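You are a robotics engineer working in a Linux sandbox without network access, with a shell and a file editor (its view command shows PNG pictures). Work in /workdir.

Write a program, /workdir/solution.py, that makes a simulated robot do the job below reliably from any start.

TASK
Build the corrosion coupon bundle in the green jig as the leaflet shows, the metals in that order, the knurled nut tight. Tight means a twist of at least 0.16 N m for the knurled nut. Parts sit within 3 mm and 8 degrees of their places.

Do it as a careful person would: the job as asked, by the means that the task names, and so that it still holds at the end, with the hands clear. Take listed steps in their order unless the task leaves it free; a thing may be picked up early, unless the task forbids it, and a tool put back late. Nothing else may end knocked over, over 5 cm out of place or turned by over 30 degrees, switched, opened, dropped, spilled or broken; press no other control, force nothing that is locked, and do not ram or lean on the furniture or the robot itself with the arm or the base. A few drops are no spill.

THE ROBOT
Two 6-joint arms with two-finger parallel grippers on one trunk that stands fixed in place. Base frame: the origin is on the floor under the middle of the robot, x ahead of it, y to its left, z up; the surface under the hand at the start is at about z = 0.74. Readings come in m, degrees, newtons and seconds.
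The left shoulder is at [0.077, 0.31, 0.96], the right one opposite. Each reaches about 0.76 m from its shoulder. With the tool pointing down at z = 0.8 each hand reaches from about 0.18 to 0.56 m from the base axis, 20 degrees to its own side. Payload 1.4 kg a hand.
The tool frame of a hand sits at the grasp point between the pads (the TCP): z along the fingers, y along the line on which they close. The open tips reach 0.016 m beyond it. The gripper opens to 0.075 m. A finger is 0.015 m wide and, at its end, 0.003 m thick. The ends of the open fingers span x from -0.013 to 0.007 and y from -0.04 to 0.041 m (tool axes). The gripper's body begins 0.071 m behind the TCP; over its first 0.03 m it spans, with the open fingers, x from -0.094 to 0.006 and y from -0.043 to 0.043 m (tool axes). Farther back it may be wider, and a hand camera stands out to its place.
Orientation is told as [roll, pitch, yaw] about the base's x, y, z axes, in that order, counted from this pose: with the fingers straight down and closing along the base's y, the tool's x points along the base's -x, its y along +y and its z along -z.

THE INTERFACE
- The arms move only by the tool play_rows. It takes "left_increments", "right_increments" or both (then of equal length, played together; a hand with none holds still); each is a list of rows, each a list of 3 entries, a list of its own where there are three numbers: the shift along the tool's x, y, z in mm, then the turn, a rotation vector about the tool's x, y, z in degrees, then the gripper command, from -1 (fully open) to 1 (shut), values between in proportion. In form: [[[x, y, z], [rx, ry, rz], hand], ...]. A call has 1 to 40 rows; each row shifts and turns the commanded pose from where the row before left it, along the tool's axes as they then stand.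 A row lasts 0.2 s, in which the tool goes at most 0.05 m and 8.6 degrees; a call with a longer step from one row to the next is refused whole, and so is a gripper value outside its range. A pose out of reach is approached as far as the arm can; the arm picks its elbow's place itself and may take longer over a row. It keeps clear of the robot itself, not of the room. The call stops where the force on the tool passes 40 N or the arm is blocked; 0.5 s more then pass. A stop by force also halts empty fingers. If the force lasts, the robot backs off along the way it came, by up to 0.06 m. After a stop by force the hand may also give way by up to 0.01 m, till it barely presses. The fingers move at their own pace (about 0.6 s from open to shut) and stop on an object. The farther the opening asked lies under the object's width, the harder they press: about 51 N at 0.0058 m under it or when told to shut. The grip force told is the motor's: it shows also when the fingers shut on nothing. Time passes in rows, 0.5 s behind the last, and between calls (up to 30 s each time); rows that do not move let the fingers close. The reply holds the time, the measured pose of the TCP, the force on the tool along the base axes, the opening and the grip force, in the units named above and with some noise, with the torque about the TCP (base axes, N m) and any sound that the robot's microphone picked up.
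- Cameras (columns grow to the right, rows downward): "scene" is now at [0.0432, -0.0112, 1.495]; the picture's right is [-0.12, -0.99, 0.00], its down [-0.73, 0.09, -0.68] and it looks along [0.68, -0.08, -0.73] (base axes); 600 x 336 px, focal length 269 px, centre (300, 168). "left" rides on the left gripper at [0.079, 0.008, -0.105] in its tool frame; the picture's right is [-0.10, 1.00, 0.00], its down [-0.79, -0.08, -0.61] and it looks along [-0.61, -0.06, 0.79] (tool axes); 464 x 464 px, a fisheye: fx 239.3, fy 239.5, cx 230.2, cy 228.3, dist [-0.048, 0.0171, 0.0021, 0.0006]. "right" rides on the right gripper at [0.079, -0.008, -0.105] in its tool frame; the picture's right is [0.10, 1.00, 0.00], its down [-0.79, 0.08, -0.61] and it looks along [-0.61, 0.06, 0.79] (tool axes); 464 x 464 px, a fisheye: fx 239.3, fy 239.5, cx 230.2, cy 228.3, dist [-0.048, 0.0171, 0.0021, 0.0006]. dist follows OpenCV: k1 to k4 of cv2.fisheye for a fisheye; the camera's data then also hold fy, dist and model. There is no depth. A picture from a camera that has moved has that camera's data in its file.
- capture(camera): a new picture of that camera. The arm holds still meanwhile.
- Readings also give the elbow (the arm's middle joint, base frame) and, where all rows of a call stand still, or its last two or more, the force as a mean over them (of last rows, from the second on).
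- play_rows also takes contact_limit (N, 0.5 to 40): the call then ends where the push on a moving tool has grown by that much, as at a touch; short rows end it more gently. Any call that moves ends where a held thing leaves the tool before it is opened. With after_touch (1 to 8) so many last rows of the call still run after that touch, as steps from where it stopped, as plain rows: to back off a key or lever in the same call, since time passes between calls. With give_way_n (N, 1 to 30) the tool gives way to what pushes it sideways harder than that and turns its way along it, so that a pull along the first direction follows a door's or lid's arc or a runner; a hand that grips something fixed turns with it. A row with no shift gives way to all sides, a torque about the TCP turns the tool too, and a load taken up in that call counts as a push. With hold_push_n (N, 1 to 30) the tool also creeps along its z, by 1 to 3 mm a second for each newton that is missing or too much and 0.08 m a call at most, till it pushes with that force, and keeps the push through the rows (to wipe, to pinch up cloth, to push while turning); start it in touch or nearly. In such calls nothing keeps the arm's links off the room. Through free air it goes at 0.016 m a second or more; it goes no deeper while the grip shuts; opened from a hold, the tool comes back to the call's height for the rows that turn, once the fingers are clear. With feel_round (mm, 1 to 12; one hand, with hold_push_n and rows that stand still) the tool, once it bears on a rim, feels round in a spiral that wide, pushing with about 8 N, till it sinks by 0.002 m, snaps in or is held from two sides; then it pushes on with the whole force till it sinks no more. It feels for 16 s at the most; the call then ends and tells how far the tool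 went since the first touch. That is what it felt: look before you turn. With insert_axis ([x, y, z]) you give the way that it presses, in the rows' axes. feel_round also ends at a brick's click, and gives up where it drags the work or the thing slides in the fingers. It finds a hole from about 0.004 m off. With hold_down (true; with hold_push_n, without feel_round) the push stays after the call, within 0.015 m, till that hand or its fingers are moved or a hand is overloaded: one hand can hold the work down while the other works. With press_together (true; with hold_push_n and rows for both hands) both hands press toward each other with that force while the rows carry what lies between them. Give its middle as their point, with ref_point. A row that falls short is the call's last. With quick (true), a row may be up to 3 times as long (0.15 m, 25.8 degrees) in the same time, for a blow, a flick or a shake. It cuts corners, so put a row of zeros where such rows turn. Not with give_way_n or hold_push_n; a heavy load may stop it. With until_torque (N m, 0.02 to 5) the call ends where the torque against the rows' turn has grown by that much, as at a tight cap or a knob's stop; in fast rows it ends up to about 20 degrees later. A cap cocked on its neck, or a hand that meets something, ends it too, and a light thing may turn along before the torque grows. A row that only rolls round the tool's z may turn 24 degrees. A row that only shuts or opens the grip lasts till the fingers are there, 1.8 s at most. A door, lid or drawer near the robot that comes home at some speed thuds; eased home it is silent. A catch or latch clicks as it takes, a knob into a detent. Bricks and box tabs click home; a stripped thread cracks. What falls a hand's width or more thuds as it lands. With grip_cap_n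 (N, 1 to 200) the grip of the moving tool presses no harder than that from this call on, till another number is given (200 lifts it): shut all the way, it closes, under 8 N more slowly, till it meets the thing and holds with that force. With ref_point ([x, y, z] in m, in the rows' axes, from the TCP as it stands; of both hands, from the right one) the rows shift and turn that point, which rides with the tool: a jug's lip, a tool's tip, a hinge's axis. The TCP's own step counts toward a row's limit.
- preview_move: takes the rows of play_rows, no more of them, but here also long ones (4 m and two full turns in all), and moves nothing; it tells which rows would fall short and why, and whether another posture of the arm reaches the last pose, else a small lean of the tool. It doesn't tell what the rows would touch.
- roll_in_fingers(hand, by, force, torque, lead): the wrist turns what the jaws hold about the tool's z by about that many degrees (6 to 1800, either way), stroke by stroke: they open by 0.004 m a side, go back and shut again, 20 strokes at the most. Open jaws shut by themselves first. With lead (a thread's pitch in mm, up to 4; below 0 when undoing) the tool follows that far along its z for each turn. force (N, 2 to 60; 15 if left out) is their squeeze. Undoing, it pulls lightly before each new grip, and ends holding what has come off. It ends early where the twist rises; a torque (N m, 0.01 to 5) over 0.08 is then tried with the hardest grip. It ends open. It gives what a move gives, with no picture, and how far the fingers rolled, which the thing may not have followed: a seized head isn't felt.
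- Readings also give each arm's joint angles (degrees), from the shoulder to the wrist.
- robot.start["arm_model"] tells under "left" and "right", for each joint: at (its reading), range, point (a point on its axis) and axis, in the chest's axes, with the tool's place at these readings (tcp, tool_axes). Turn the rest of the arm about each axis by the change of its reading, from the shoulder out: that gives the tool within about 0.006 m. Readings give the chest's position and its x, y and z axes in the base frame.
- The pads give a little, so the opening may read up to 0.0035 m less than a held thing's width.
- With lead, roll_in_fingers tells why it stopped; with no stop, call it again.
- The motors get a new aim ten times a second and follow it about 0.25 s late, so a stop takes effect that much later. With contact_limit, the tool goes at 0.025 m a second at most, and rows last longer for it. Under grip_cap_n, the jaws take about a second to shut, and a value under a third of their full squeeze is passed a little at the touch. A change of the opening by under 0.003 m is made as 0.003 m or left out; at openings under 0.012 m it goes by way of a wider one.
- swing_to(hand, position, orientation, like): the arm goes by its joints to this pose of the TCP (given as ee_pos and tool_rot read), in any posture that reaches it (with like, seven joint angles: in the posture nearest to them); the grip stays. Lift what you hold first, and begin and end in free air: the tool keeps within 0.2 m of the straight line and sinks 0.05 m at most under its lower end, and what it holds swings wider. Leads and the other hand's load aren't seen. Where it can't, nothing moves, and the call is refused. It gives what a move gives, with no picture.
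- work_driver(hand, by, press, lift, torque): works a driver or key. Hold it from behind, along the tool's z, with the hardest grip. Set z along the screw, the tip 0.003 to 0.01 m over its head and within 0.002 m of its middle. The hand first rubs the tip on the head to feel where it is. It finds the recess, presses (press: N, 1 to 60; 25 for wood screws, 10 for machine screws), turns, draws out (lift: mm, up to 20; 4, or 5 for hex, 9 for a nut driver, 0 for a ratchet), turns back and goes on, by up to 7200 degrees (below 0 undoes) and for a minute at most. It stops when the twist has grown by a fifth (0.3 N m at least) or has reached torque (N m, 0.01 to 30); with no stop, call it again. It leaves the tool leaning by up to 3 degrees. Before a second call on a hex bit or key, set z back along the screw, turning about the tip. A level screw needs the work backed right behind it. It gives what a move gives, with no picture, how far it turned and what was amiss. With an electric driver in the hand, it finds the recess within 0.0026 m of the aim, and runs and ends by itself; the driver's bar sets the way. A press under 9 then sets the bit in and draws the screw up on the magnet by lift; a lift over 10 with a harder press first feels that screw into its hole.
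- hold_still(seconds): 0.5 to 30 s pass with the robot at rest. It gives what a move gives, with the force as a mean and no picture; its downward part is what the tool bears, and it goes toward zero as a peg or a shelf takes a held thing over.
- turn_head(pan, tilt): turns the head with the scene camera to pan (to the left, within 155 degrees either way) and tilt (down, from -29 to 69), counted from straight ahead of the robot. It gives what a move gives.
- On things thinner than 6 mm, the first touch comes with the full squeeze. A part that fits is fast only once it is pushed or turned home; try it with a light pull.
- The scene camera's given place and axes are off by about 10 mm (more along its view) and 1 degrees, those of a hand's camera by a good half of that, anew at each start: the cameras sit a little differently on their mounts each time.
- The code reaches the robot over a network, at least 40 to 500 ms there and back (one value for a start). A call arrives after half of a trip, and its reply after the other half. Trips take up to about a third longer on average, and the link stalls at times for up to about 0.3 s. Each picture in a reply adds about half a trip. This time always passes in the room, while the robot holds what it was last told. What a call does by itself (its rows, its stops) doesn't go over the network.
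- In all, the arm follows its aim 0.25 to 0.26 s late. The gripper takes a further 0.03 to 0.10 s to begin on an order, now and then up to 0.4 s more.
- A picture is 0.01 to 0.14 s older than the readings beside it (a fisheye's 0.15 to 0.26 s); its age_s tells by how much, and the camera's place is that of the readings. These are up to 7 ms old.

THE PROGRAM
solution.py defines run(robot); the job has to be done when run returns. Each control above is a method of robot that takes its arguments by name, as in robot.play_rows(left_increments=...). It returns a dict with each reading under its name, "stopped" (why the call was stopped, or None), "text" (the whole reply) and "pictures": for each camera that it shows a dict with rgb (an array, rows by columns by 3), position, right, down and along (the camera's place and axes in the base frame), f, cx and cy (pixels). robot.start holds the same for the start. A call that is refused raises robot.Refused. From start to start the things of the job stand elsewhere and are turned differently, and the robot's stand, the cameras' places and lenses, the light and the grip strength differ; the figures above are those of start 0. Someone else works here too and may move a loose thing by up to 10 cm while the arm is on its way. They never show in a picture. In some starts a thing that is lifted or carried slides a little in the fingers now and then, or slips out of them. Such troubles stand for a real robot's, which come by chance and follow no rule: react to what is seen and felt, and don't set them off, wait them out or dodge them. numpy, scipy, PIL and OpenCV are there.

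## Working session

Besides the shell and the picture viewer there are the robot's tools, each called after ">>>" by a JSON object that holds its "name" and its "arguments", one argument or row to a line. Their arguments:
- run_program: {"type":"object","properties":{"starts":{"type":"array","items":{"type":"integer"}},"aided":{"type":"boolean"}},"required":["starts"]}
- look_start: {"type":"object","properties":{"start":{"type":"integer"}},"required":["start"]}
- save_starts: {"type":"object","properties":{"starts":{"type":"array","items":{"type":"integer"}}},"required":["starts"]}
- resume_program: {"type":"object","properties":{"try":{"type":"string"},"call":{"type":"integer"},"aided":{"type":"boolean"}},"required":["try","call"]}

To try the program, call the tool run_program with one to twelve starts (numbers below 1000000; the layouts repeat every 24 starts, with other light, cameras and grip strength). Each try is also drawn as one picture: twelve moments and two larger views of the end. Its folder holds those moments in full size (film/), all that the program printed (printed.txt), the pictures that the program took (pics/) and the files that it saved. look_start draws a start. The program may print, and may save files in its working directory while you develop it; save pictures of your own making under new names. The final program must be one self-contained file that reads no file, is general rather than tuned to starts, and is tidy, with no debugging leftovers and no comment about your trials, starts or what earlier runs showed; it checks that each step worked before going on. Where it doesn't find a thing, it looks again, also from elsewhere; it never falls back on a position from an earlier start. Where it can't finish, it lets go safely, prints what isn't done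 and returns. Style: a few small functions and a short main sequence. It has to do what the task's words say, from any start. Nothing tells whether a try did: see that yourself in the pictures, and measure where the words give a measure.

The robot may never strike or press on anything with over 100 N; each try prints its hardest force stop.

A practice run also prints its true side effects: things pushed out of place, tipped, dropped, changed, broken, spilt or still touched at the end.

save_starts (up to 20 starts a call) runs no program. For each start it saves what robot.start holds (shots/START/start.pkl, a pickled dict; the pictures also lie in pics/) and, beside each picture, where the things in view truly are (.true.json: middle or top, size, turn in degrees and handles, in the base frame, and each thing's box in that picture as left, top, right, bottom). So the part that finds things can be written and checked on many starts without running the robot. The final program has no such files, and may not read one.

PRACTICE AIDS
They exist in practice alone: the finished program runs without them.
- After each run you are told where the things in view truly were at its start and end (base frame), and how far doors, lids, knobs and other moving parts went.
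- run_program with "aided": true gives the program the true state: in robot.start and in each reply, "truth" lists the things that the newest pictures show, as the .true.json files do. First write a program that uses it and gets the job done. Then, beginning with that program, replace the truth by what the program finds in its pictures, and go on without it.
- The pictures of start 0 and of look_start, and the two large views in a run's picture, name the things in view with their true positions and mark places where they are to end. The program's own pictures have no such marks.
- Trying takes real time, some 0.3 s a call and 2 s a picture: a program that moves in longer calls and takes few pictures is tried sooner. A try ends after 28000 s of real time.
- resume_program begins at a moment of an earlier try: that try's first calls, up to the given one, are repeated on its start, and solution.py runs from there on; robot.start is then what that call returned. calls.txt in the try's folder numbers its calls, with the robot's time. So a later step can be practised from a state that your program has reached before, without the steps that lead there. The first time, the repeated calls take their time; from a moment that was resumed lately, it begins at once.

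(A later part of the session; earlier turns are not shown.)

```bash
cd /workdir && ls && wc -l src/*.py && cat src/p1_geometry.py src/p2_kit.py
```

```text
__pycache__
ba.pkl
ba.py
build.py
cam.py
e1.py
e2.py
e3.py
ecommon.py
ex.py
fing.py
fing2.py
kin.py
leaf.py
lib.py
mk.py
mont.py
pics
reach.py
runs
shots
show.py
solution.py
src
start0
t1.py
t2.py
t3.py
t4.py
t5.py
t6.py
t7.py
t8.py
tr.py
und.py
v
zoom.py
   88 src/dev.py
  268 src/p1_geometry.py
   88 src/p2_kit.py
  306 src/p3_arm.py
  123 src/p4_parts.py
  358 src/p5_task.py
 1231 total
import cv2
import numpy as np
from scipy.linalg import block_diag
from scipy.ndimage import gaussian_filter1d
from scipy.spatial.transform import Rotation

MM = 1e-3
DEG = np.pi / 180
TABLE_Z = 0.74
UP = np.array([0.0, 0.0, 1.0])


class Trouble(Exception):
    """A step that cannot be finished."""


# ---------------------------------------------------------------- geometry

def pose(R=None, p=(0, 0, 0)):
    T = np.eye(4)
    if R is not None:
        T[:3, :3] = R
    T[:3, 3] = p
    return T


def turn(vector):
    return cv2.Rodrigues(np.asarray(vector, float))[0]


def turn_of(R):
    return Rotation.from_matrix(R).as_rotvec()


def inv(T):
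    return pose(T[:3, :3].T, -T[:3, :3].T @ T[:3, 3])


def apply(T, points):
    return np.asarray(points, float) @ T[:3, :3].T + T[:3, 3]


def shifted(T, by):
    return pose(T[:3, :3], T[:3, 3] + by)


def nudged(T, x):
    """T shifted by x[:3] and turned about its own origin by x[3:6]."""
    return pose(turn(x[3:6]) @ T[:3, :3], T[:3, 3] + x[:3])


def gap(A, B):
    """The nudge that takes pose B to pose A."""
    return np.r_[A[:3, 3] - B[:3, 3], turn_of(A[:3, :3] @ B[:3, :3].T)]


def unit(v):
    return v / (np.linalg.norm(v, axis=-1, keepdims=True) + 1e-12)


def heading(angle):
    return np.array([np.cos(angle), np.sin(angle), 0.0])


def wrap(angle, period=2 * np.pi):
    return (angle + period / 2) % period - period / 2


def tool_axes(yaw, lean, roll=0.0):
    """Fingers leaning from straight down towards the heading yaw."""
    return turn(UP * yaw) @ turn([0, -lean, 0]) @ turn(UP * roll) @ np.diag([-1.0, 1.0, -1.0])


# ---------------------------------------------------------------- pictures

class View:
    """A picture, its lens and the pose T of its camera."""

    def __init__(self, picture):
        self.rgb = np.asarray(picture["rgb"], np.float32)
        axes = np.array([picture["right"], picture["down"], picture["along"]], float).T
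        self.T = pose(Rotation.from_matrix(axes).as_matrix(), picture["position"])
        self.f = np.array([picture["f"], picture.get("fy", picture["f"])])
        self.c = np.array([picture["cx"], picture["cy"]])
        self.k = picture.get("dist")
        self.free = np.ones(self.rgb.shape[:2], np.uint8)
        if self.k is not None:
            v, u = np.indices(self.free.shape)
            self.free[np.hypot(u - self.c[0], v - self.c[1]) > 1.04 * self.f[0]] = 0
        self.free[:3] = self.free[-3:] = self.free[:, :3] = self.free[:, -3:] = 0

    def stretch(self, angle):
        a, k = angle * angle, self.k
        return 1 + a * (k[0] + a * (k[1] + a * (k[2] + a * k[3])))

    def lens(self, X):
        if self.k is None:
            return X[..., :2] / np.maximum(X[..., 2:], 1e-3) * self.f + self.c
        r = np.hypot(X[..., 0], X[..., 1]) + 1e-12
        angle = np.minimum(np.arctan2(r, X[..., 2]), 1.6)
        return X[..., :2] * (angle * self.stretch(angle) / r)[..., None] * self.f + self.c

    def pixels(self, points, T=None):
        return self.lens(apply(inv(self.T if T is None else T), points))

    def rays(self, uv):
        m = (np.asarray(uv, float) - self.c) / self.f
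        depth = np.ones(m.shape[:-1] + (1,))
        if self.k is not None:
            angle = radius = np.linalg.norm(m, axis=-1, keepdims=True) + 1e-12
            for _ in range(6):
                angle = radius / self.stretch(angle)
            m, depth = m * np.sin(angle) / radius, np.cos(angle)
        return unit(np.concatenate([m, depth], -1)) @ self.T[:3, :3].T

    def on_level(self, uv, z):
        rays = self.rays(uv)
        return self.T[:3, 3] + rays * (z - self.T[2, 3]) / np.minimum(rays[..., 2:], -1e-3)

    def sample(self, uv, image=None, how=cv2.INTER_LINEAR):
        image = self.rgb if image is None else image
        flat = np.asarray(uv, np.float32).reshape(-1, 2)
        padded = np.resize(flat, (len(flat) // 512 + 1, 512, 2))
        values = cv2.remap(image, padded, None, how).reshape((-1,) + image.shape[2:])
        return values[:len(flat)].reshape(np.shape(uv)[:-1] + image.shape[2:])

    def shows(self, uv):
        return self.sample(uv, self.free, cv2.INTER_NEAREST) > 0

    def hide(self, points, margin=3):
        """Leave out of use the part of the picture behind the hull of these points."""
        hull = cv2.convexHull(np.round(self.pixels(points)).astype(np.int32))
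        cv2.fillConvexPoly(self.free, hull, 0)
        cv2.polylines(self.free, [hull], True, 0, 2 * margin)


# An outline is an array of edge samples: a point and the edge's direction there.

def line(a, b, n, trim=0.06):
    a, b = np.asarray(a, float), np.asarray(b, float)
    points = a + np.linspace(trim, 1 - trim, n)[:, None] * (b - a)
    return np.stack([points, np.tile(unit(b - a), (n, 1))], 1)


def loop(corners, z, spacing):
    pairs = zip(corners, np.roll(corners, -1, 0))
    return np.vstack([line([*a, z], [*b, z], max(3, int(np.linalg.norm(b - a) / spacing)), 0.12 / max(1, np.linalg.norm(b - a) / 0.025))
                      for a, b in pairs])


def arc(centre, radius, n, middle=0.0, span=2 * np.pi):
    a = middle + span * ((np.arange(n) + 0.5) / n - 0.5)
    out = np.c_[np.cos(a), np.sin(a), 0 * a]
    return np.stack([np.asarray(centre) + radius * out, np.cross(UP, out)], 1)


def flanks(foot, top, radius, eye, n):
    """The two sides of a cylinder as seen from eye."""
    side = radius * unit(np.cross(np.subtract(top, foot), np.subtract(foot, eye)))
    return np.vstack([line(foot - side, top - side, n, 0), line(top + side, foot + side, n, 0)])


def placed(T, outline):
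    return np.stack([apply(T, outline[:, 0]), outline[:, 1] @ T[:3, :3].T], 1)


def rectangle(x0, x1, y0, y1):
    return np.array([(x0, y0), (x1, y0), (x1, y1), (x0, y1)], float)


def drawn(view, outline):
    """Pixels of an outline and the normals to it in the picture."""
    uv = view.pixels(outline[:, 0])
    along = unit(view.pixels(outline[:, 0] + 1e-4 * outline[:, 1]) - uv)
    return uv, np.c_[-along[:, 1], along[:, 0]]


def find_edges(view, uv, normals, reach):
    """Per sample: distance along the normal to the best edge, its strength, its step in brightness."""
    steps = np.arange(-reach - 2, reach + 2.01, 0.5)
    along = np.c_[normals[:, 1], -normals[:, 0]]
    spots = uv[:, None] + steps[:, None] * normals[:, None]
    profile = sum(view.sample(spots + k * along[:, None]) for k in (-0.8, 0, 0.8)) / 3
    slope = 2 * gaussian_filter1d(profile, 1.2, axis=1, order=1)
    size = np.linalg.norm(slope, axis=2)
    peak = np.zeros(size.shape)
    peak[:, 4:-4] = (size[:, 4:-4] >= size[:, 5:-3]) & (size[:, 4:-4] > size[:, 3:-5])
    peak *= size * np.exp(-0.5 * (steps / (0.7 * reach)) ** 2)
    rows, best = np.arange(len(uv)), np.clip(peak.argmax(1), 1, len(steps) - 2)
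    a, b, c = (size[rows, best + k] for k in (-1, 0, 1))
    distance = steps[best] + 0.25 * (a - c) / np.minimum(a - 2 * b + c, -1e-6)
    return distance, b * (peak[rows, best] > 0), slope[rows, best].sum(1) / (np.sqrt(3) * b + 1e-6)


def fit_edges(shots, spread, x=None, reaches=(4, 3, 2, 2), faint=4.0):
    """Fit parameters x (prior: 0 +- spread) so that outlines lie on the pictures' edges.

    shots: pairs of a view and a function from x to the outline in the view's frame.
    Returns x, its covariance and the share of the samples that lie on an edge.
    """
    n = len(spread)
    x = np.r_[np.zeros(n) if x is None else x, 0.0]
    spread = np.r_[spread, 0.15]
    for reach in reaches:
        rows, errors, weights = [], [], []
        for view, outline_of in shots:
            uv, normals = drawn(view, outline_of(x[:n]))
            seen = view.shows(uv)
            if not seen.any():
                continue
            uv, normals = uv[seen], normals[seen]
            distance, strength, step = find_edges(view, uv, normals, reach)
            moves = [((view.pixels(outline_of(x[:n] + d)[seen, 0]) - uv) * normals).sum(1) / 1e-3
                     for d in np.diag(spread[:n]) * 1e-3]
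            rows.append(np.array(moves + [step * spread[n]]).T)
            errors.append(distance - step * x[n])
            weights.append(strength ** 2 / (strength ** 2 + (2 * faint) ** 2) * (strength > faint))
        if not rows:
            return x[:n], np.diag(spread[:n] ** 2), 0.0
        J, error, weight = np.vstack(rows), np.concatenate(errors), np.concatenate(weights)
        dx = np.zeros(n + 1)
        for width in reach * np.array([0.6, 0.4, 0.3, 0.2, 0.2]):
            w = weight / (1 + ((error - J @ dx) / width) ** 2) ** 2 / 0.4 ** 2
            H = J.T @ (J * w[:, None]) + np.eye(n + 1)
            dx = np.linalg.solve(H, J.T @ (w * error) - x / spread)
        x = x + dx * spread
    share = np.mean((np.abs(error - J @ dx) < 0.7) & (weight > 0))
    return x[:n], (np.linalg.inv(H) * np.outer(spread, spread))[:n, :n], share


def edge_maps(view, blur):
    """For eight directions of the normal, how much of an edge lies near each pixel."""
    smooth = cv2.GaussianBlur(view.rgb, (0, 0), 0.8)
    gx, gy = cv2.Sobel(smooth, cv2.CV_32F, 1, 0), cv2.Sobel(smooth, cv2.CV_32F, 0, 1)
    maps = []
    for a in np.arange(8) * np.pi / 8:
        c, s = np.float32(np.cos(a)), np.float32(np.sin(a))
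        m = np.linalg.norm(gx * c + gy * s, axis=2) - 1.5 * np.linalg.norm(gy * c - gx * s, axis=2)
        m = np.clip(m / 80, 0, 1) * view.free
        maps.append(cv2.GaussianBlur(m, (0, 0), blur) - cv2.GaussianBlur(m, (0, 0), 4 * blur))
    return np.array(maps)


def search_pose(view, outline, spread, blurs=(4.0, 2.0, 1.0)):
    """The nudge of the camera, within about spread, that best lays an outline on the picture."""
    uv, normals = drawn(view, outline)
    seen = view.shows(uv)
    if seen.sum() < 10:
        return np.zeros(6)
    keep = np.flatnonzero(seen)[::max(1, seen.sum() // 150)]
    points = outline[keep, 0]
    bins = np.round(np.arctan2(normals[keep, 1], normals[keep, 0]) / (np.pi / 8)).astype(int) % 8
    random = np.random.default_rng(0)
    best = np.zeros((1, 6))
    top = np.array(view.free.shape[::-1]) - 1
    for level, blur in enumerate(blurs):
        maps = edge_maps(view, blur)
        for step in range(3):
            first = level == step == 0
            width = 1.0 if first else 0.35 * 0.72 ** (3 * level + step)
            tries = best[random.integers(len(best), size=3000 if first else 700)]
            tries = np.vstack([best, tries + random.normal(size=tries.shape) * spread * width])
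            axes = Rotation.from_rotvec(tries[:, 3:]).as_matrix() @ view.T[:3, :3]
            uv = view.lens((points - (view.T[:3, 3] + tries[:, :3])[:, None]) @ axes)
            uv = np.clip(np.round(uv).astype(int), 0, top)
            score = maps[bins, uv[..., 1], uv[..., 0]].mean(1) * (1 - 0.004 * ((tries / spread) ** 2).sum(1))
            best = tries[np.argsort(-score)[:24 if level == 0 else 8]]
    return best[0]


# ---------------------------------------------------------------- the kit
# Kit frame: the origin is on the table under the jig's pocket, x away from the robot, y to its left.

JIG = rectangle(-40, 40, -55, 55) * MM
JIG_TOP = 20 * MM
RACKS = [rectangle(-45.7, 45.5, 89, 381) * MM, rectangle(-45.7, 45.5, -277, -93) * MM]
RACK_TOP = 14 * MM
PINS = np.array([[-16, -20.7, 0], [16, -20.7, 0]]) * MM
PIN_TOP = 90 * MM
POCKET = np.array([heading(k * np.pi / 3)[:2] for k in range(6)]) * 7.85 * MM
PLATE = rectangle(-25.5, 25.5, -12.7, 12.7) * MM
COUPON_PEGS = [np.array([6, 119 + 58 * k, 24]) * MM for k in range(5)]
END_PLATE_PEGS = [np.array([6, -185 - 58 * k, 24]) * MM for k in range(2)]
ROD_STAND = np.array([6, -125, 3]) * MM
POCKET_FLOOR = 8 * MM
ROD_TOP = 102 * MM


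def box(corners, top, bottom=0.0):
    return [[*corners.min(0)[:2], bottom], [*corners.max(0)[:2], top]]


class Kit:
    """The fixed jig and racks, the parts that lie about, and those built in so far."""

    def __init__(self):
        self.loose, self.built = [], []
        self.pegs = COUPON_PEGS + END_PLATE_PEGS

    def covers(self, place):
        """Whether this place of the table lies under the jig, a rack or one of their screw tabs."""
        for corners in [JIG] + RACKS:
            x, y = np.abs(place[:2] - corners.mean(0)) - np.ptp(corners, axis=0) / 2
            if max(x, y) < 2 * MM or (x < 20 * MM and abs(place[1] - corners[:, 1].mean()) < 10 * MM):
                return True
        return False

    def clearance(self, points, but=()):
        """The least distance of the points from anything on the table, below 0 if inside."""
        square = rectangle(-1, 1, -1, 1) * MM
        boxes = [box(JIG, JIG_TOP)] + [box(rack, RACK_TOP) for rack in RACKS]
        boxes += [box(square * [62, 9] + [0, corners[:, 1].mean()], 4 * MM) for corners in [JIG] + RACKS]
        boxes += [box(square * 2.3 + pin[:2], PIN_TOP) for pin in PINS]
        boxes += [box(square * [20, 8] + peg[:2], peg[2] - 4 * MM) for peg in COUPON_PEGS + END_PLATE_PEGS]
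        hulls = [apply(part.P, part.hull()) for part in self.loose + self.built if part not in but]
        boxes = np.array(boxes + [box(hull, hull[:, 2].max(), hull[:, 2].min()) for hull in hulls])
        outside = np.maximum(boxes[:, :1] - points, points - boxes[:, 1:])
        return (np.linalg.norm(np.maximum(outside, 0), axis=2) + np.minimum(outside.max(2), 0)).min()

    def outline(self, eye):
        edges = [loop(JIG, JIG_TOP, 4 * MM)] + [loop(rack, RACK_TOP, 7 * MM) for rack in RACKS]
        edges += [flanks(pin + UP * 0.028, pin + UP * 0.084, 2.5 * MM, eye, 10) for pin in PINS]
        edges += [loop(PLATE + peg[:2], peg[2] + 3 * MM, 6 * MM) for peg in self.pegs]
        for side in (-1, 1):
            if side * eye[1] > 0.085:
                edges.append(line([-0.04, side * 0.055, 0], [0.04, side * 0.055, 0], 12))
        outline = np.vstack(edges)
        return outline[np.linalg.norm(outline[:, 0] - eye, axis=1) < max(0.33, 2 * eye[2])]


def green_spots(view):
    """Centres of green patches, the largest first, each with its area in pixels."""
    rgb = cv2.GaussianBlur(view.rgb, (0, 0), 1)
    rgb = rgb / np.median(rgb[rgb.max(2) > 70], axis=0)
    green = (rgb[..., 1] > 1.5 * rgb[..., 0]) & (rgb[..., 1] > 1.12 * rgb[..., 2]) & (rgb[..., 1] > 0.25)
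    green = cv2.morphologyEx(green.astype(np.uint8) * view.free, cv2.MORPH_CLOSE, np.ones((3, 3)))
    _, _, stats, centres = cv2.connectedComponentsWithStats(green)
    return [(centres[k], stats[k, 4]) for k in 1 + np.argsort(-stats[1:, 4])]


def kit_in_scene(view, kit):
    """The kit's pose in the frame of the view, or None."""
    def outline_at(x):
        return placed(pose(turn(UP * x[2]), [x[0], x[1], 0]), outline)

    outline = kit.outline(np.array([-0.45, 0, 0.75]))
    maps = edge_maps(view, 1.0).max(0)
    best = (0.3, None)
    for centre, area in green_spots(view)[:3]:
        spot = view.on_level(centre, JIG_TOP)
        tries = [np.array([spot[0] + dx, spot[1], yaw * DEG]) for dx in (-0.004, 0, 0.004, 0.008) for yaw in range(-180, 180)]
        first = max(tries, key=lambda x: view.sample(view.pixels(outline_at(x)[:, 0]), maps).mean())
        x, _, share = fit_edges([(view, lambda x: outline_at(first + x))], [0.01, 0.01, 0.05], reaches=(3, 2, 2))
        if area > 100 and share > best[0]:
            best = (share, first + x)
    return None if best[1] is None else pose(turn(UP * best[1][2]), [*best[1][:2], 0])
```

```bash
cd /workdir && cat src/p3_arm.py
```

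```text
# ---------------------------------------------------------------- the arms

JOINTS = [0, 1, 3, 4, 5, 6]
WIDE = 0.075
CRUISE = 0.15
FRICTION = np.array([0.15, 0.4, 0.6, 0.65, 0.55, 0.6]) * DEG
BACK_OFF = np.array([0.9, 0, 0, 0, 1.6, 2.0]) * DEG
MARGIN = np.array([3, 3, 18, 5, 5, 5]) * DEG
STRAIGHT_ELBOW = 22 * DEG
FINGER = np.array([(7.37, 14.91, -31.4), (7.13, 7.51, -13.27), (6.93, 2.69, 14.34),
                   (6.29, 0.35, 14.58), (-4.85, -0.23, 12.6), (-33.3, 1.1, -18.76)]) * MM


class Chain:
    """The nominal kinematics of one arm; frame takes the base frame to the kit's."""

    def __init__(self, start, side):
        model, chest = start["arm_model"][side], np.array(start["chest position"])
        self.zero = np.radians(model["at"])[JOINTS]
        self.low, self.high = np.radians(model["range"])[JOINTS].T
        self.low[2] = STRAIGHT_ELBOW
        self.points = np.array(model["point"])[JOINTS] + chest
        self.axes = unit(np.array(model["axis"])[JOINTS])
        self.tool = pose(Rotation.from_matrix(np.array(model["tool_axes"]).T).as_matrix(), model["tcp"] + chest)
        self.frame = pose(None, -TABLE_Z * UP)

    def forward(self, q):
        """The tool's pose and its Jacobian."""
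        R, p = self.frame[:3, :3], self.frame[:3, 3]
        axes, points = np.empty((2, 6, 3))
        for k in range(6):
            axes[k], points[k] = R @ self.axes[k], R @ self.points[k] + p
            R = R @ turn(self.axes[k] * (q[k] - self.zero[k]))
            p = points[k] - R @ self.points[k]
        T = pose(R, p) @ self.tool
        return T, np.vstack([np.cross(axes, T[:3, 3] - points).T, axes.T])

    def inverse(self, T, q, margin=MARGIN, turning=0.5):
        """The joints that bring the tool nearest to T, and by how much it then misses."""
        weight = np.repeat([1, turning], 3)
        low, high = self.low + margin, self.high - margin
        q = np.clip(q, low, high)
        for _ in range(40):
            now, J = self.forward(q)
            miss, J = gap(T, now) * weight, J * weight[:, None]
            pull = J.T @ miss
            J[:, ((q >= high) & (pull > 0)) | ((q <= low) & (pull < 0))] = 0
            step = np.linalg.solve(J.T @ J + 2e-5 * np.eye(6), J.T @ miss)
            if np.abs(step).max() < 3e-5:
                break
            q = np.clip(q + step * min(1, 0.4 / np.abs(step).max()), low, high)
        return q, np.linalg.norm(miss)


class Errors:
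    """How far the tool truly is from its reading: a Gaussian process that learns from pictures."""

    def __init__(self):
        self.samples, self.values, self.noises = [], [], []

    @staticmethod
    def features(q, T, J, travel):
        whole = np.eye(6)
        whole[:3, 3:] = np.cross(np.eye(3), T[:3, 3]).T
        steady = np.hstack([J * 2.2 * DEG, whole * [0.015, 0.015, 0.003, 0.003, 0.003, 0.015]])
        smooth = np.hstack([J * 0.5 * DEG, np.diag([1, 1, 1, 3, 3, 3]) * MM])
        return q, travel, steady, smooth, J * 0.2 * DEG

    @staticmethod
    def kernel(these, those):
        a, b = [[np.array(column) for column in zip(*samples)] for samples in (these, those)]
        near = np.exp(-0.5 * ((a[0][:, None] - b[0]) ** 2).sum(2) / 0.8 ** 2)
        lately = np.exp(-np.abs(a[1][:, None] - b[1]) / 2.0)
        steady, smooth, drift = (np.vstack(x) @ np.vstack(y).T for x, y in zip(a[2:], b[2:]))
        return steady + smooth * np.kron(near, np.ones((6, 6))) + drift * np.kron(lately, np.ones((6, 6)))

    def learn(self, sample, value, noise):
        for kept, new in ((self.samples, sample), (self.values, value), (self.noises, noise)):
            kept.append(new)
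            del kept[12:-30]
        self.weights = np.linalg.inv(self.kernel(self.samples, self.samples) + block_diag(*self.noises))
        self.gains = self.weights @ np.concatenate(self.values)

    def mean(self, sample):
        return self.kernel([sample], self.samples) @ self.gains if self.samples else np.zeros(6)

    def spread(self, sample):
        covariance = self.kernel([sample], [sample])
        if self.samples:
            cross = self.kernel([sample], self.samples)
            covariance = covariance - cross @ self.weights @ cross.T
        return np.sqrt(np.abs(np.diag(covariance)))


def finger_outline(opening):
    """The fingers' silhouette as their own camera sees it, in the tool frame."""
    edges = []
    for side in (-1, 1):
        corners = (FINGER + [0, opening / 2, 0]) * [1, side, 1]
        edges += [line(corners[k], corners[k + 1], n, trim)
                  for k, (n, trim) in enumerate([(10, 0.12), (10, 0.12), (3, 0.35), (4, 0.25), (14, 0.1)])]
    return np.vstack(edges)


def finger_corners(opening):
    """Corners of convex pieces that make up the two fingers, in the tool frame."""
    cuts = [(14.6, -5, 2.7), (-13, -28, 7.5), (-31, -46, 15), (-52, -75, 25), (-71, -94, 25)]
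    cuts = np.array([[(7, 0, z), (7, thick, z), (far, 3, z), (far, 0, z)] for z, far, thick in cuts]) * MM
    cuts[..., 1] += opening / 2
    return [np.vstack(cuts[k:k + 2]) * [1, side, 1] for side in (-1, 1) for k in range(4)]


def hand_points(opening):
    """Points on the fingers, the gripper's body and its camera, in the tool frame."""
    blocks = [np.array([(x, y * half, z) for z in zs for x, y in rectangle(*xs, -1, 1)]) * MM
              for xs, half, zs in (((-97, 10), 62, (-69, -110)), ((10, 98), 24, (-95, -135)))]
    points = []
    for corners in finger_corners(opening) + blocks:
        rims = np.vstack(np.linspace(corners.reshape(2, 4, 3), np.roll(corners.reshape(2, 4, 3), 1, 1), 10).swapaxes(1, 2))
        points.append(np.vstack(np.linspace(rims[:, 0], rims[:, 1], 8)))
    return np.vstack(points)


class Arm:
    """One arm with its camera. Poses are true poses of the tool in the kit frame."""

    def __init__(self, robot, side, kit):
        self.robot, self.side, self.kit = robot, side, kit
        self.sign = 1 if side == "left" else -1
        self.chain, self.errors = Chain(robot.start, side), Errors()
        self.q, self.travel = self.chain.zero, 0.0
        self.read(robot.start)
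        self.aim, self.lag = self.q.copy(), None
        self.opening, self.held, self.grip = self.width, None, None
        self.mount = inv(self.reading) @ View(robot.start["pictures"][side]).T
        self.home = np.array([-35, 0, 85, 84, 90, -35]) * DEG

    def read(self, reply):
        self.reply = reply
        axes = Rotation.from_euler("xyz", reply[self.side + "_tool_rot"], degrees=True).as_matrix()
        self.reading = pose(axes @ tool_axes(0, 0), reply[self.side + "_ee_pos"])
        q = np.radians(reply[self.side + "_joint angles"])[JOINTS]
        q = self.chain.inverse(self.chain.frame @ self.reading, q, -MARGIN / 3)[0]
        self.travel += np.abs(q - self.q).max()
        self.q, self.width = q, reply[self.side + "_width"]

    @property
    def push(self):
        """The upward force on the tool, friction included."""
        return self.reply[self.side + "_contact_force"][2]

    def sample(self, q):
        return self.errors.features(q, *self.chain.forward(q), self.travel)

    def pose_at(self, q):
        return nudged(self.chain.forward(q)[0], self.errors.mean(self.sample(q)))

    @property
    def T(self):
        return self.pose_at(self.q)

    def solve(self, T, q=None, margin=MARGIN, turning=0.5):
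        """The joint readings at which the tool is nearest to T, and by how much it then misses."""
        q = self.q if q is None else q
        for _ in range(3):
            q, miss = self.chain.inverse(nudged(T, -self.errors.mean(self.sample(q))), q, margin, turning)
        return q, miss

    def reaches(self, T):
        return self.solve(T, self.home)[1] < 0.5 * MM

    def bearing(self, place):
        """The heading from the shoulder to a place."""
        x, y, _ = place - apply(self.chain.frame, self.chain.points[0])
        return np.arctan2(y, x)

    def over_table(self, x, y, z, yaw, lean):
        """A pose given in the base frame, with y and yaw (degrees) counted to this arm's own side."""
        return self.chain.frame @ pose(tool_axes(self.sign * yaw * DEG, lean * DEG), [x, self.sign * y, TABLE_Z + z])

    def rows(self, aims, step):
        """Rows that lead the command through these joint positions."""
        rows, q, here = [], self.aim, self.chain.forward(self.aim)[0]
        grip = float(np.clip(1 - 2 * self.opening / WIDE, -1, 1))
        for aim in aims:
            ways = np.array([self.chain.forward(q + s * (aim - q))[1] @ (aim - q) for s in (0, 0.5, 1)])
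            n = max(np.linalg.norm(ways[:, :3], axis=1).max() / step, np.linalg.norm(ways[:, 3:], axis=1).max() / (7.5 * DEG))
            for between in np.linspace(q, aim, int(n) + 2)[1:]:
                there = self.chain.forward(between)[0]
                move, here = inv(here) @ there, there
                rows.append((between, [(move[:3, 3] / MM).tolist(), (turn_of(move[:3, :3]) / DEG).tolist(), grip]))
            q = aim
        return rows

    def play(self, aims, step=0.035, rest=0, **options):
        """Command these joint positions in turn; False if the robot broke the move off."""
        aims = [np.clip(aim, self.chain.low + DEG, self.chain.high - DEG) for aim in aims]
        rows = self.rows(aims + (aims or [self.aim])[-1:] * rest, step)
        for first in range(0, len(rows), 40):
            joints, chunk = zip(*rows[first:first + 40])
            self.read(self.robot.play_rows(**{self.side + "_increments": list(chunk)}, **options))
            self.aim = joints[-1]
            if self.reply["stopped"] or "as far as the arm can" in self.reply["text"]:
                note("broken off", self.reply["text"][:300])  #DEV
                self.aim = self.q.copy()
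                return False
        return True

    def set_opening(self, opening, **options):
        self.opening = opening
        self.play([], rest=1, **options)

    def move(self, T, height=CRUISE):
        """Travel to T in free air, with the tool at this height on the way."""
        here, goal = self.T, self.solve(T, self.solve(T, self.home)[0], turning=0.05)[0]
        raised = [self.solve(shifted(A, UP * s * max(0, height - A[2, 3])), q, turning=0.05)[0]
                  for A, q in ((here, self.q), (T, goal)) for s in (0.5, 1)]
        way = [raised[0]]
        for q in np.linspace(raised[1], raised[3], 5):
            A = self.pose_at(q)
            way.append(q if A[2, 3] > height - 0.005 else self.solve(shifted(A, UP * (height - A[2, 3])), q, turning=0.05)[0])
        way = [q for q in way + [raised[2]] if np.abs(q - self.q).max() > DEG]
        if not self.play(way + [goal], rest=2):
            raise Trouble(f"the {self.side} arm was stopped on its way")
        self.aim = self.q + np.clip(self.aim - self.q, -1.6 * FRICTION, 1.6 * FRICTION)
        self.lag = None

    def settle(self, T, lift=0.015):
        """Come to T from above, each joint always from the same side, so that its friction lag repeats."""
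        q = self.solve(T, margin=MARGIN / 2)[0]
        up = self.solve(shifted(T, UP * lift), q, MARGIN / 2, 0.1)[0] - q
        first = self.lag is None
        if first:
            self.lag = np.where(BACK_OFF > 0, -1, np.clip(up / (2 * DEG), -1, 1)) * FRICTION
        aim = q - self.lag
        self.play([self.aim + up * (self.T[2, 3] < T[2, 3] + lift / 2), aim + up - BACK_OFF, aim + up - BACK_OFF / 2]
                  + list(np.linspace(aim + up, aim, 6)), 0.012, rest=2)
        self.lag += (self.q - self.aim - self.lag) * (0.9 if first else 0.5)

    def shift(self, by, step=0.005, **options):
        """Move the command along a straight line."""
        T, n = self.T, int(np.linalg.norm(by) / 0.015) + 1
        joints = [self.q]
        for k in range(1, n + 1):
            joints.append(self.solve(shifted(T, np.multiply(by, k / n)), joints[-1], MARGIN / 2)[0])
        return self.play([self.aim + q - self.q for q in joints[1:]], step, **options)

    def snap(self):
        """A picture from the hand, with the hand itself masked."""
        view = View(self.robot.capture(camera=self.side)["pictures"][self.side])
        view.T = self.mount
        view.bare = view.free.copy()
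        for corners in finger_corners(self.width):
            view.hide(corners)
        view.hide(np.array([(x, y, z) for x, z in ((0.009, -0.065), (0.02, -0.15)) for y in (-0.06, 0, 0.06)]))
        view.T = self.T @ self.mount
        keep(self, view)  #DEV
        return view

    def look(self):
        view = self.snap()
        self.locate(view)
        return view

    def calibrate(self):
        """Find how the camera sits on the hand from pictures of the fingers at two openings."""
        shots = []
        for opening in (0.02, WIDE):
            self.opening = opening
            self.play([], rest=6)
            view = self.snap()
            view.T, view.free = self.mount, view.bare
            shots.append((view, finger_outline(self.width)))
        spread = np.array([4, 4, 4, 7, 7, 7]) * MM
        x = search_pose(view, shots[-1][1], spread)
        x, _, share = fit_edges([(view, lambda x, edges=edges: placed(self.mount @ inv(nudged(self.mount, x)), edges))
                                 for view, edges in shots], spread, x)
        note("mount", round(share, 2), x / MM)  #DEV
        if share > 0.7:
            self.mount = nudged(self.mount, x)
        return share > 0.7

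    def locate(self, view):
        """Set the view's pose by the kit's edges and learn the arm's error from it; False if they don't fit."""
        sample = self.sample(self.q)
        T, spread = self.T, self.errors.spread(sample) + np.array([1, 1, 1, 5, 5, 5]) * MM
        outline = self.kit.outline(view.T[:3, 3])
        if view.shows(view.pixels(outline[:, 0])).sum() < 40:
            return False
        for search in (0, 1, 2):
            view.T = T @ self.mount
            if search or spread[:3].max() > 4 * MM:
                view.T = nudged(view.T, search_pose(view, outline, spread * max(1, search)))
            first = view.T @ inv(self.mount)
            outline = self.kit.outline(view.T[:3, 3])
            x, covariance, share = fit_edges([(view, lambda x: placed(first @ inv(nudged(first, x)), outline))], spread)
            note("locate", search, round(share, 2), gap(nudged(first, x), T) / MM, spread[:3] / MM, np.sqrt(np.diag(covariance))[:3] / MM)  #DEV
            if share > 0.55:
                floor = np.diag(np.array([0.1, 0.1, 0.1, 1, 1, 1]) * MM) ** 2
                self.errors.learn(sample, gap(nudged(first, x), self.chain.forward(self.q)[0]), 4 * covariance + floor)
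                break
        view.T = self.T @ self.mount
        keep(self, view, outline)  #DEV
        return share > 0.55
```

```bash
cd /workdir && cat src/p4_parts.py
```

```text
# ---------------------------------------------------------------- the parts
# A part's frame has its origin in the middle of its underside and z along its hole.

def prism_outline(corners, bottom, top, eye, spacing):
    edges = [loop(corners, top, spacing)]
    for a, b in zip(corners, np.roll(corners, -1, 0)):
        if unit(np.array([b[1] - a[1], a[0] - b[0]])) @ (eye[:2] - a) > 0.3 * np.linalg.norm(eye):
            edges.append(line([*a, bottom], [*b, bottom], int(np.linalg.norm(b - a) / spacing) + 1, 0.15))
    return np.vstack(edges)


class Part:
    """P is where it is. The fingers close across its span, their tips this high above its underside."""
    tips = 0.0

    def __init__(self, place, name=None):
        self.P, self.name = pose(None, place), name or self.name

    def fit(self, view, P, spread, reaches=(5, 3, 2, 2)):
        """Refine a pose within spread (mm along, mrad about its own axes); also tells how well it then fits."""
        outline = self.outline(apply(inv(P), view.T[:3, 3]))
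        x, _, share = fit_edges([(view, lambda x: placed(P @ nudged(np.eye(4), x), outline))],
                                np.array(spread) * MM, reaches=reaches, faint=2.5)
        note("fit", self.name, round(share, 2), x / MM)  #DEV
        keep(None, view, placed(P @ nudged(np.eye(4), x), outline))  #DEV
        return P @ nudged(np.eye(4), x), share


class Ring(Part):
    def outline(self, eye):
        top, radius, front = UP * self.height, self.span / 2, np.arctan2(eye[1], eye[0])
        return np.vstack([arc(top, radius, 32), arc(top, self.hole / 2, 16), arc(0 * top, radius, 12, front, 2.6)])

    def hull(self):
        return np.vstack([arc(UP * z, self.span / 2, 16)[:, 0] for z in (0, self.height)])


class Spacer(Ring):
    name, span, hole, height = "spacer", 14 * MM, 6.6 * MM, 8 * MM


class Nut(Ring):
    name, span, hole, height = "knurled nut", 26 * MM, 6 * MM, 13 * MM


class Plate(Part):
    span, height, tips = 51 * MM, 3 * MM, -2.5 * MM

    def outline(self, eye):
        return np.vstack([prism_outline(PLATE, 0, self.height, eye, 2 * MM), arc(UP * self.height, 3.3 * MM, 14)])

    def hull(self):
        return np.vstack([np.c_[PLATE, np.full(4, z)] for z in (0, self.height)] + [loop(PLATE, 0, 4 * MM)[:, 0]])


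class Rod(Part):
    name, span, height, tips = "tie rod", 6 * MM, 94 * MM, 72 * MM

    def outline(self, eye):
        head = loop(POCKET * 0.955, 12 * MM, 1.2 * MM)
        behind = unit(head[:, 0, :2]) @ unit(eye[:2]) < -0.88
        return np.vstack([head[~behind], flanks(UP * 0.02, UP * 0.09, self.span / 2, eye, 16)])

    def hull(self):
        return np.vstack([arc(UP * z, self.span / 2, 4, np.pi / 4)[:, 0] for z in np.linspace(0, self.height, 20)])


class RodTip(Part):
    """The free end of the rod that stands in the jig; its origin is on the end face."""
    name = "rod tip"

    def outline(self, eye):
        back = np.arctan2(-eye[1], -eye[0])
        return np.vstack([arc([0, 0, 0], 2 * MM, 8, back, 2.4), flanks(-UP * 0.012, -UP * 0.0015, 3 * MM, eye, 8)])


def flattened(view, centre, half, z):
    """The picture laid on the level z, one pixel to the millimetre: colours, where they are known, and the places."""
    steps = np.arange(-half, half + MM / 2, MM)
    places = np.stack(np.broadcast_arrays(centre[0] + steps[:, None], centre[1] + steps, z), -1)
    uv = view.pixels(places)
    return np.log(view.sample(uv) + 10), view.shows(uv), places


def around(image, radius, n=12):
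    """The image as seen radius pixels away in each of n directions."""
    moves = [np.float32([[1, 0, x], [0, 1, y]]) for x, y, _ in arc([0, 0, 0], radius, n)[:, 0]]
    return np.array([cv2.warpAffine(image, move, image.shape[::-1], borderMode=cv2.BORDER_REPLICATE) for move in moves])


def bare_table(colours, known):
    """The wide plain areas of a flattened picture."""
    smooth = cv2.GaussianBlur(colours, (0, 0), 1.0)
    slope = np.hypot(*(np.abs(cv2.Sobel(smooth, cv2.CV_32F, k, 1 - k)).max(2) for k in (0, 1))) / 8
    plain = cv2.erode(((slope < 0.018) & known).astype(np.uint8), np.ones((5, 5)))
    _, labels, stats, _ = cv2.connectedComponentsWithStats(plain, connectivity=4)
    room = cv2.distanceTransform(plain, cv2.DIST_L2, 3)
    return np.isin(labels, [k for k in np.unique(labels[room > 22]) if stats[k, 4] > 3000])


def rings_in(view, ring, kit, centre=None, half=0.28):
    """The spacers, or nuts, that stand on the table in this view."""
    ahead = view.T[:3, 3] + 0.1 * view.T[:3, 2]
    colours, known, places = flattened(view, ahead if centre is None else centre, half, ring.height)
    light = cv2.GaussianBlur(colours.mean(2), (0, 0), 0.8)
    radius = ring.span / 2 / MM
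    rim = around(light, (radius + 3.3) / 2)
    hole = np.sort(rim, 0)[1] - light
    if ring is Nut:
        yellow = cv2.GaussianBlur(colours[..., :2].mean(2) - colours[..., 2], (0, 0), 1.5)
        score = np.minimum(2 * hole, 2 * (around(yellow, radius - 4).min(0) - np.sort(around(yellow, radius + 10), 0)[-3]))
    else:
        score = np.minimum(hole, 4 * (rim.mean(0) - np.median(around(light, radius + 3), 0)))
    table = around(bare_table(colours, known).astype(np.float32), radius + 16, 16).mean(0)
    seen = around(known.astype(np.float32), radius).min(0) > 0.5
    score[~seen | (table < 0.2)] = 0
    peaks = (score == cv2.dilate(score, np.ones((13, 13)))) & (score > 0.12)
    rings = [ring(place * [1, 1, 0]) for place in places[peaks] if not kit.covers(place)]
    for part in rings:
        part.P, part.share = part.fit(view, part.P, (2, 2, 0.5, 1, 1, 1), (2, 2))
    return [part for part in rings if part.share > 0.62]
```

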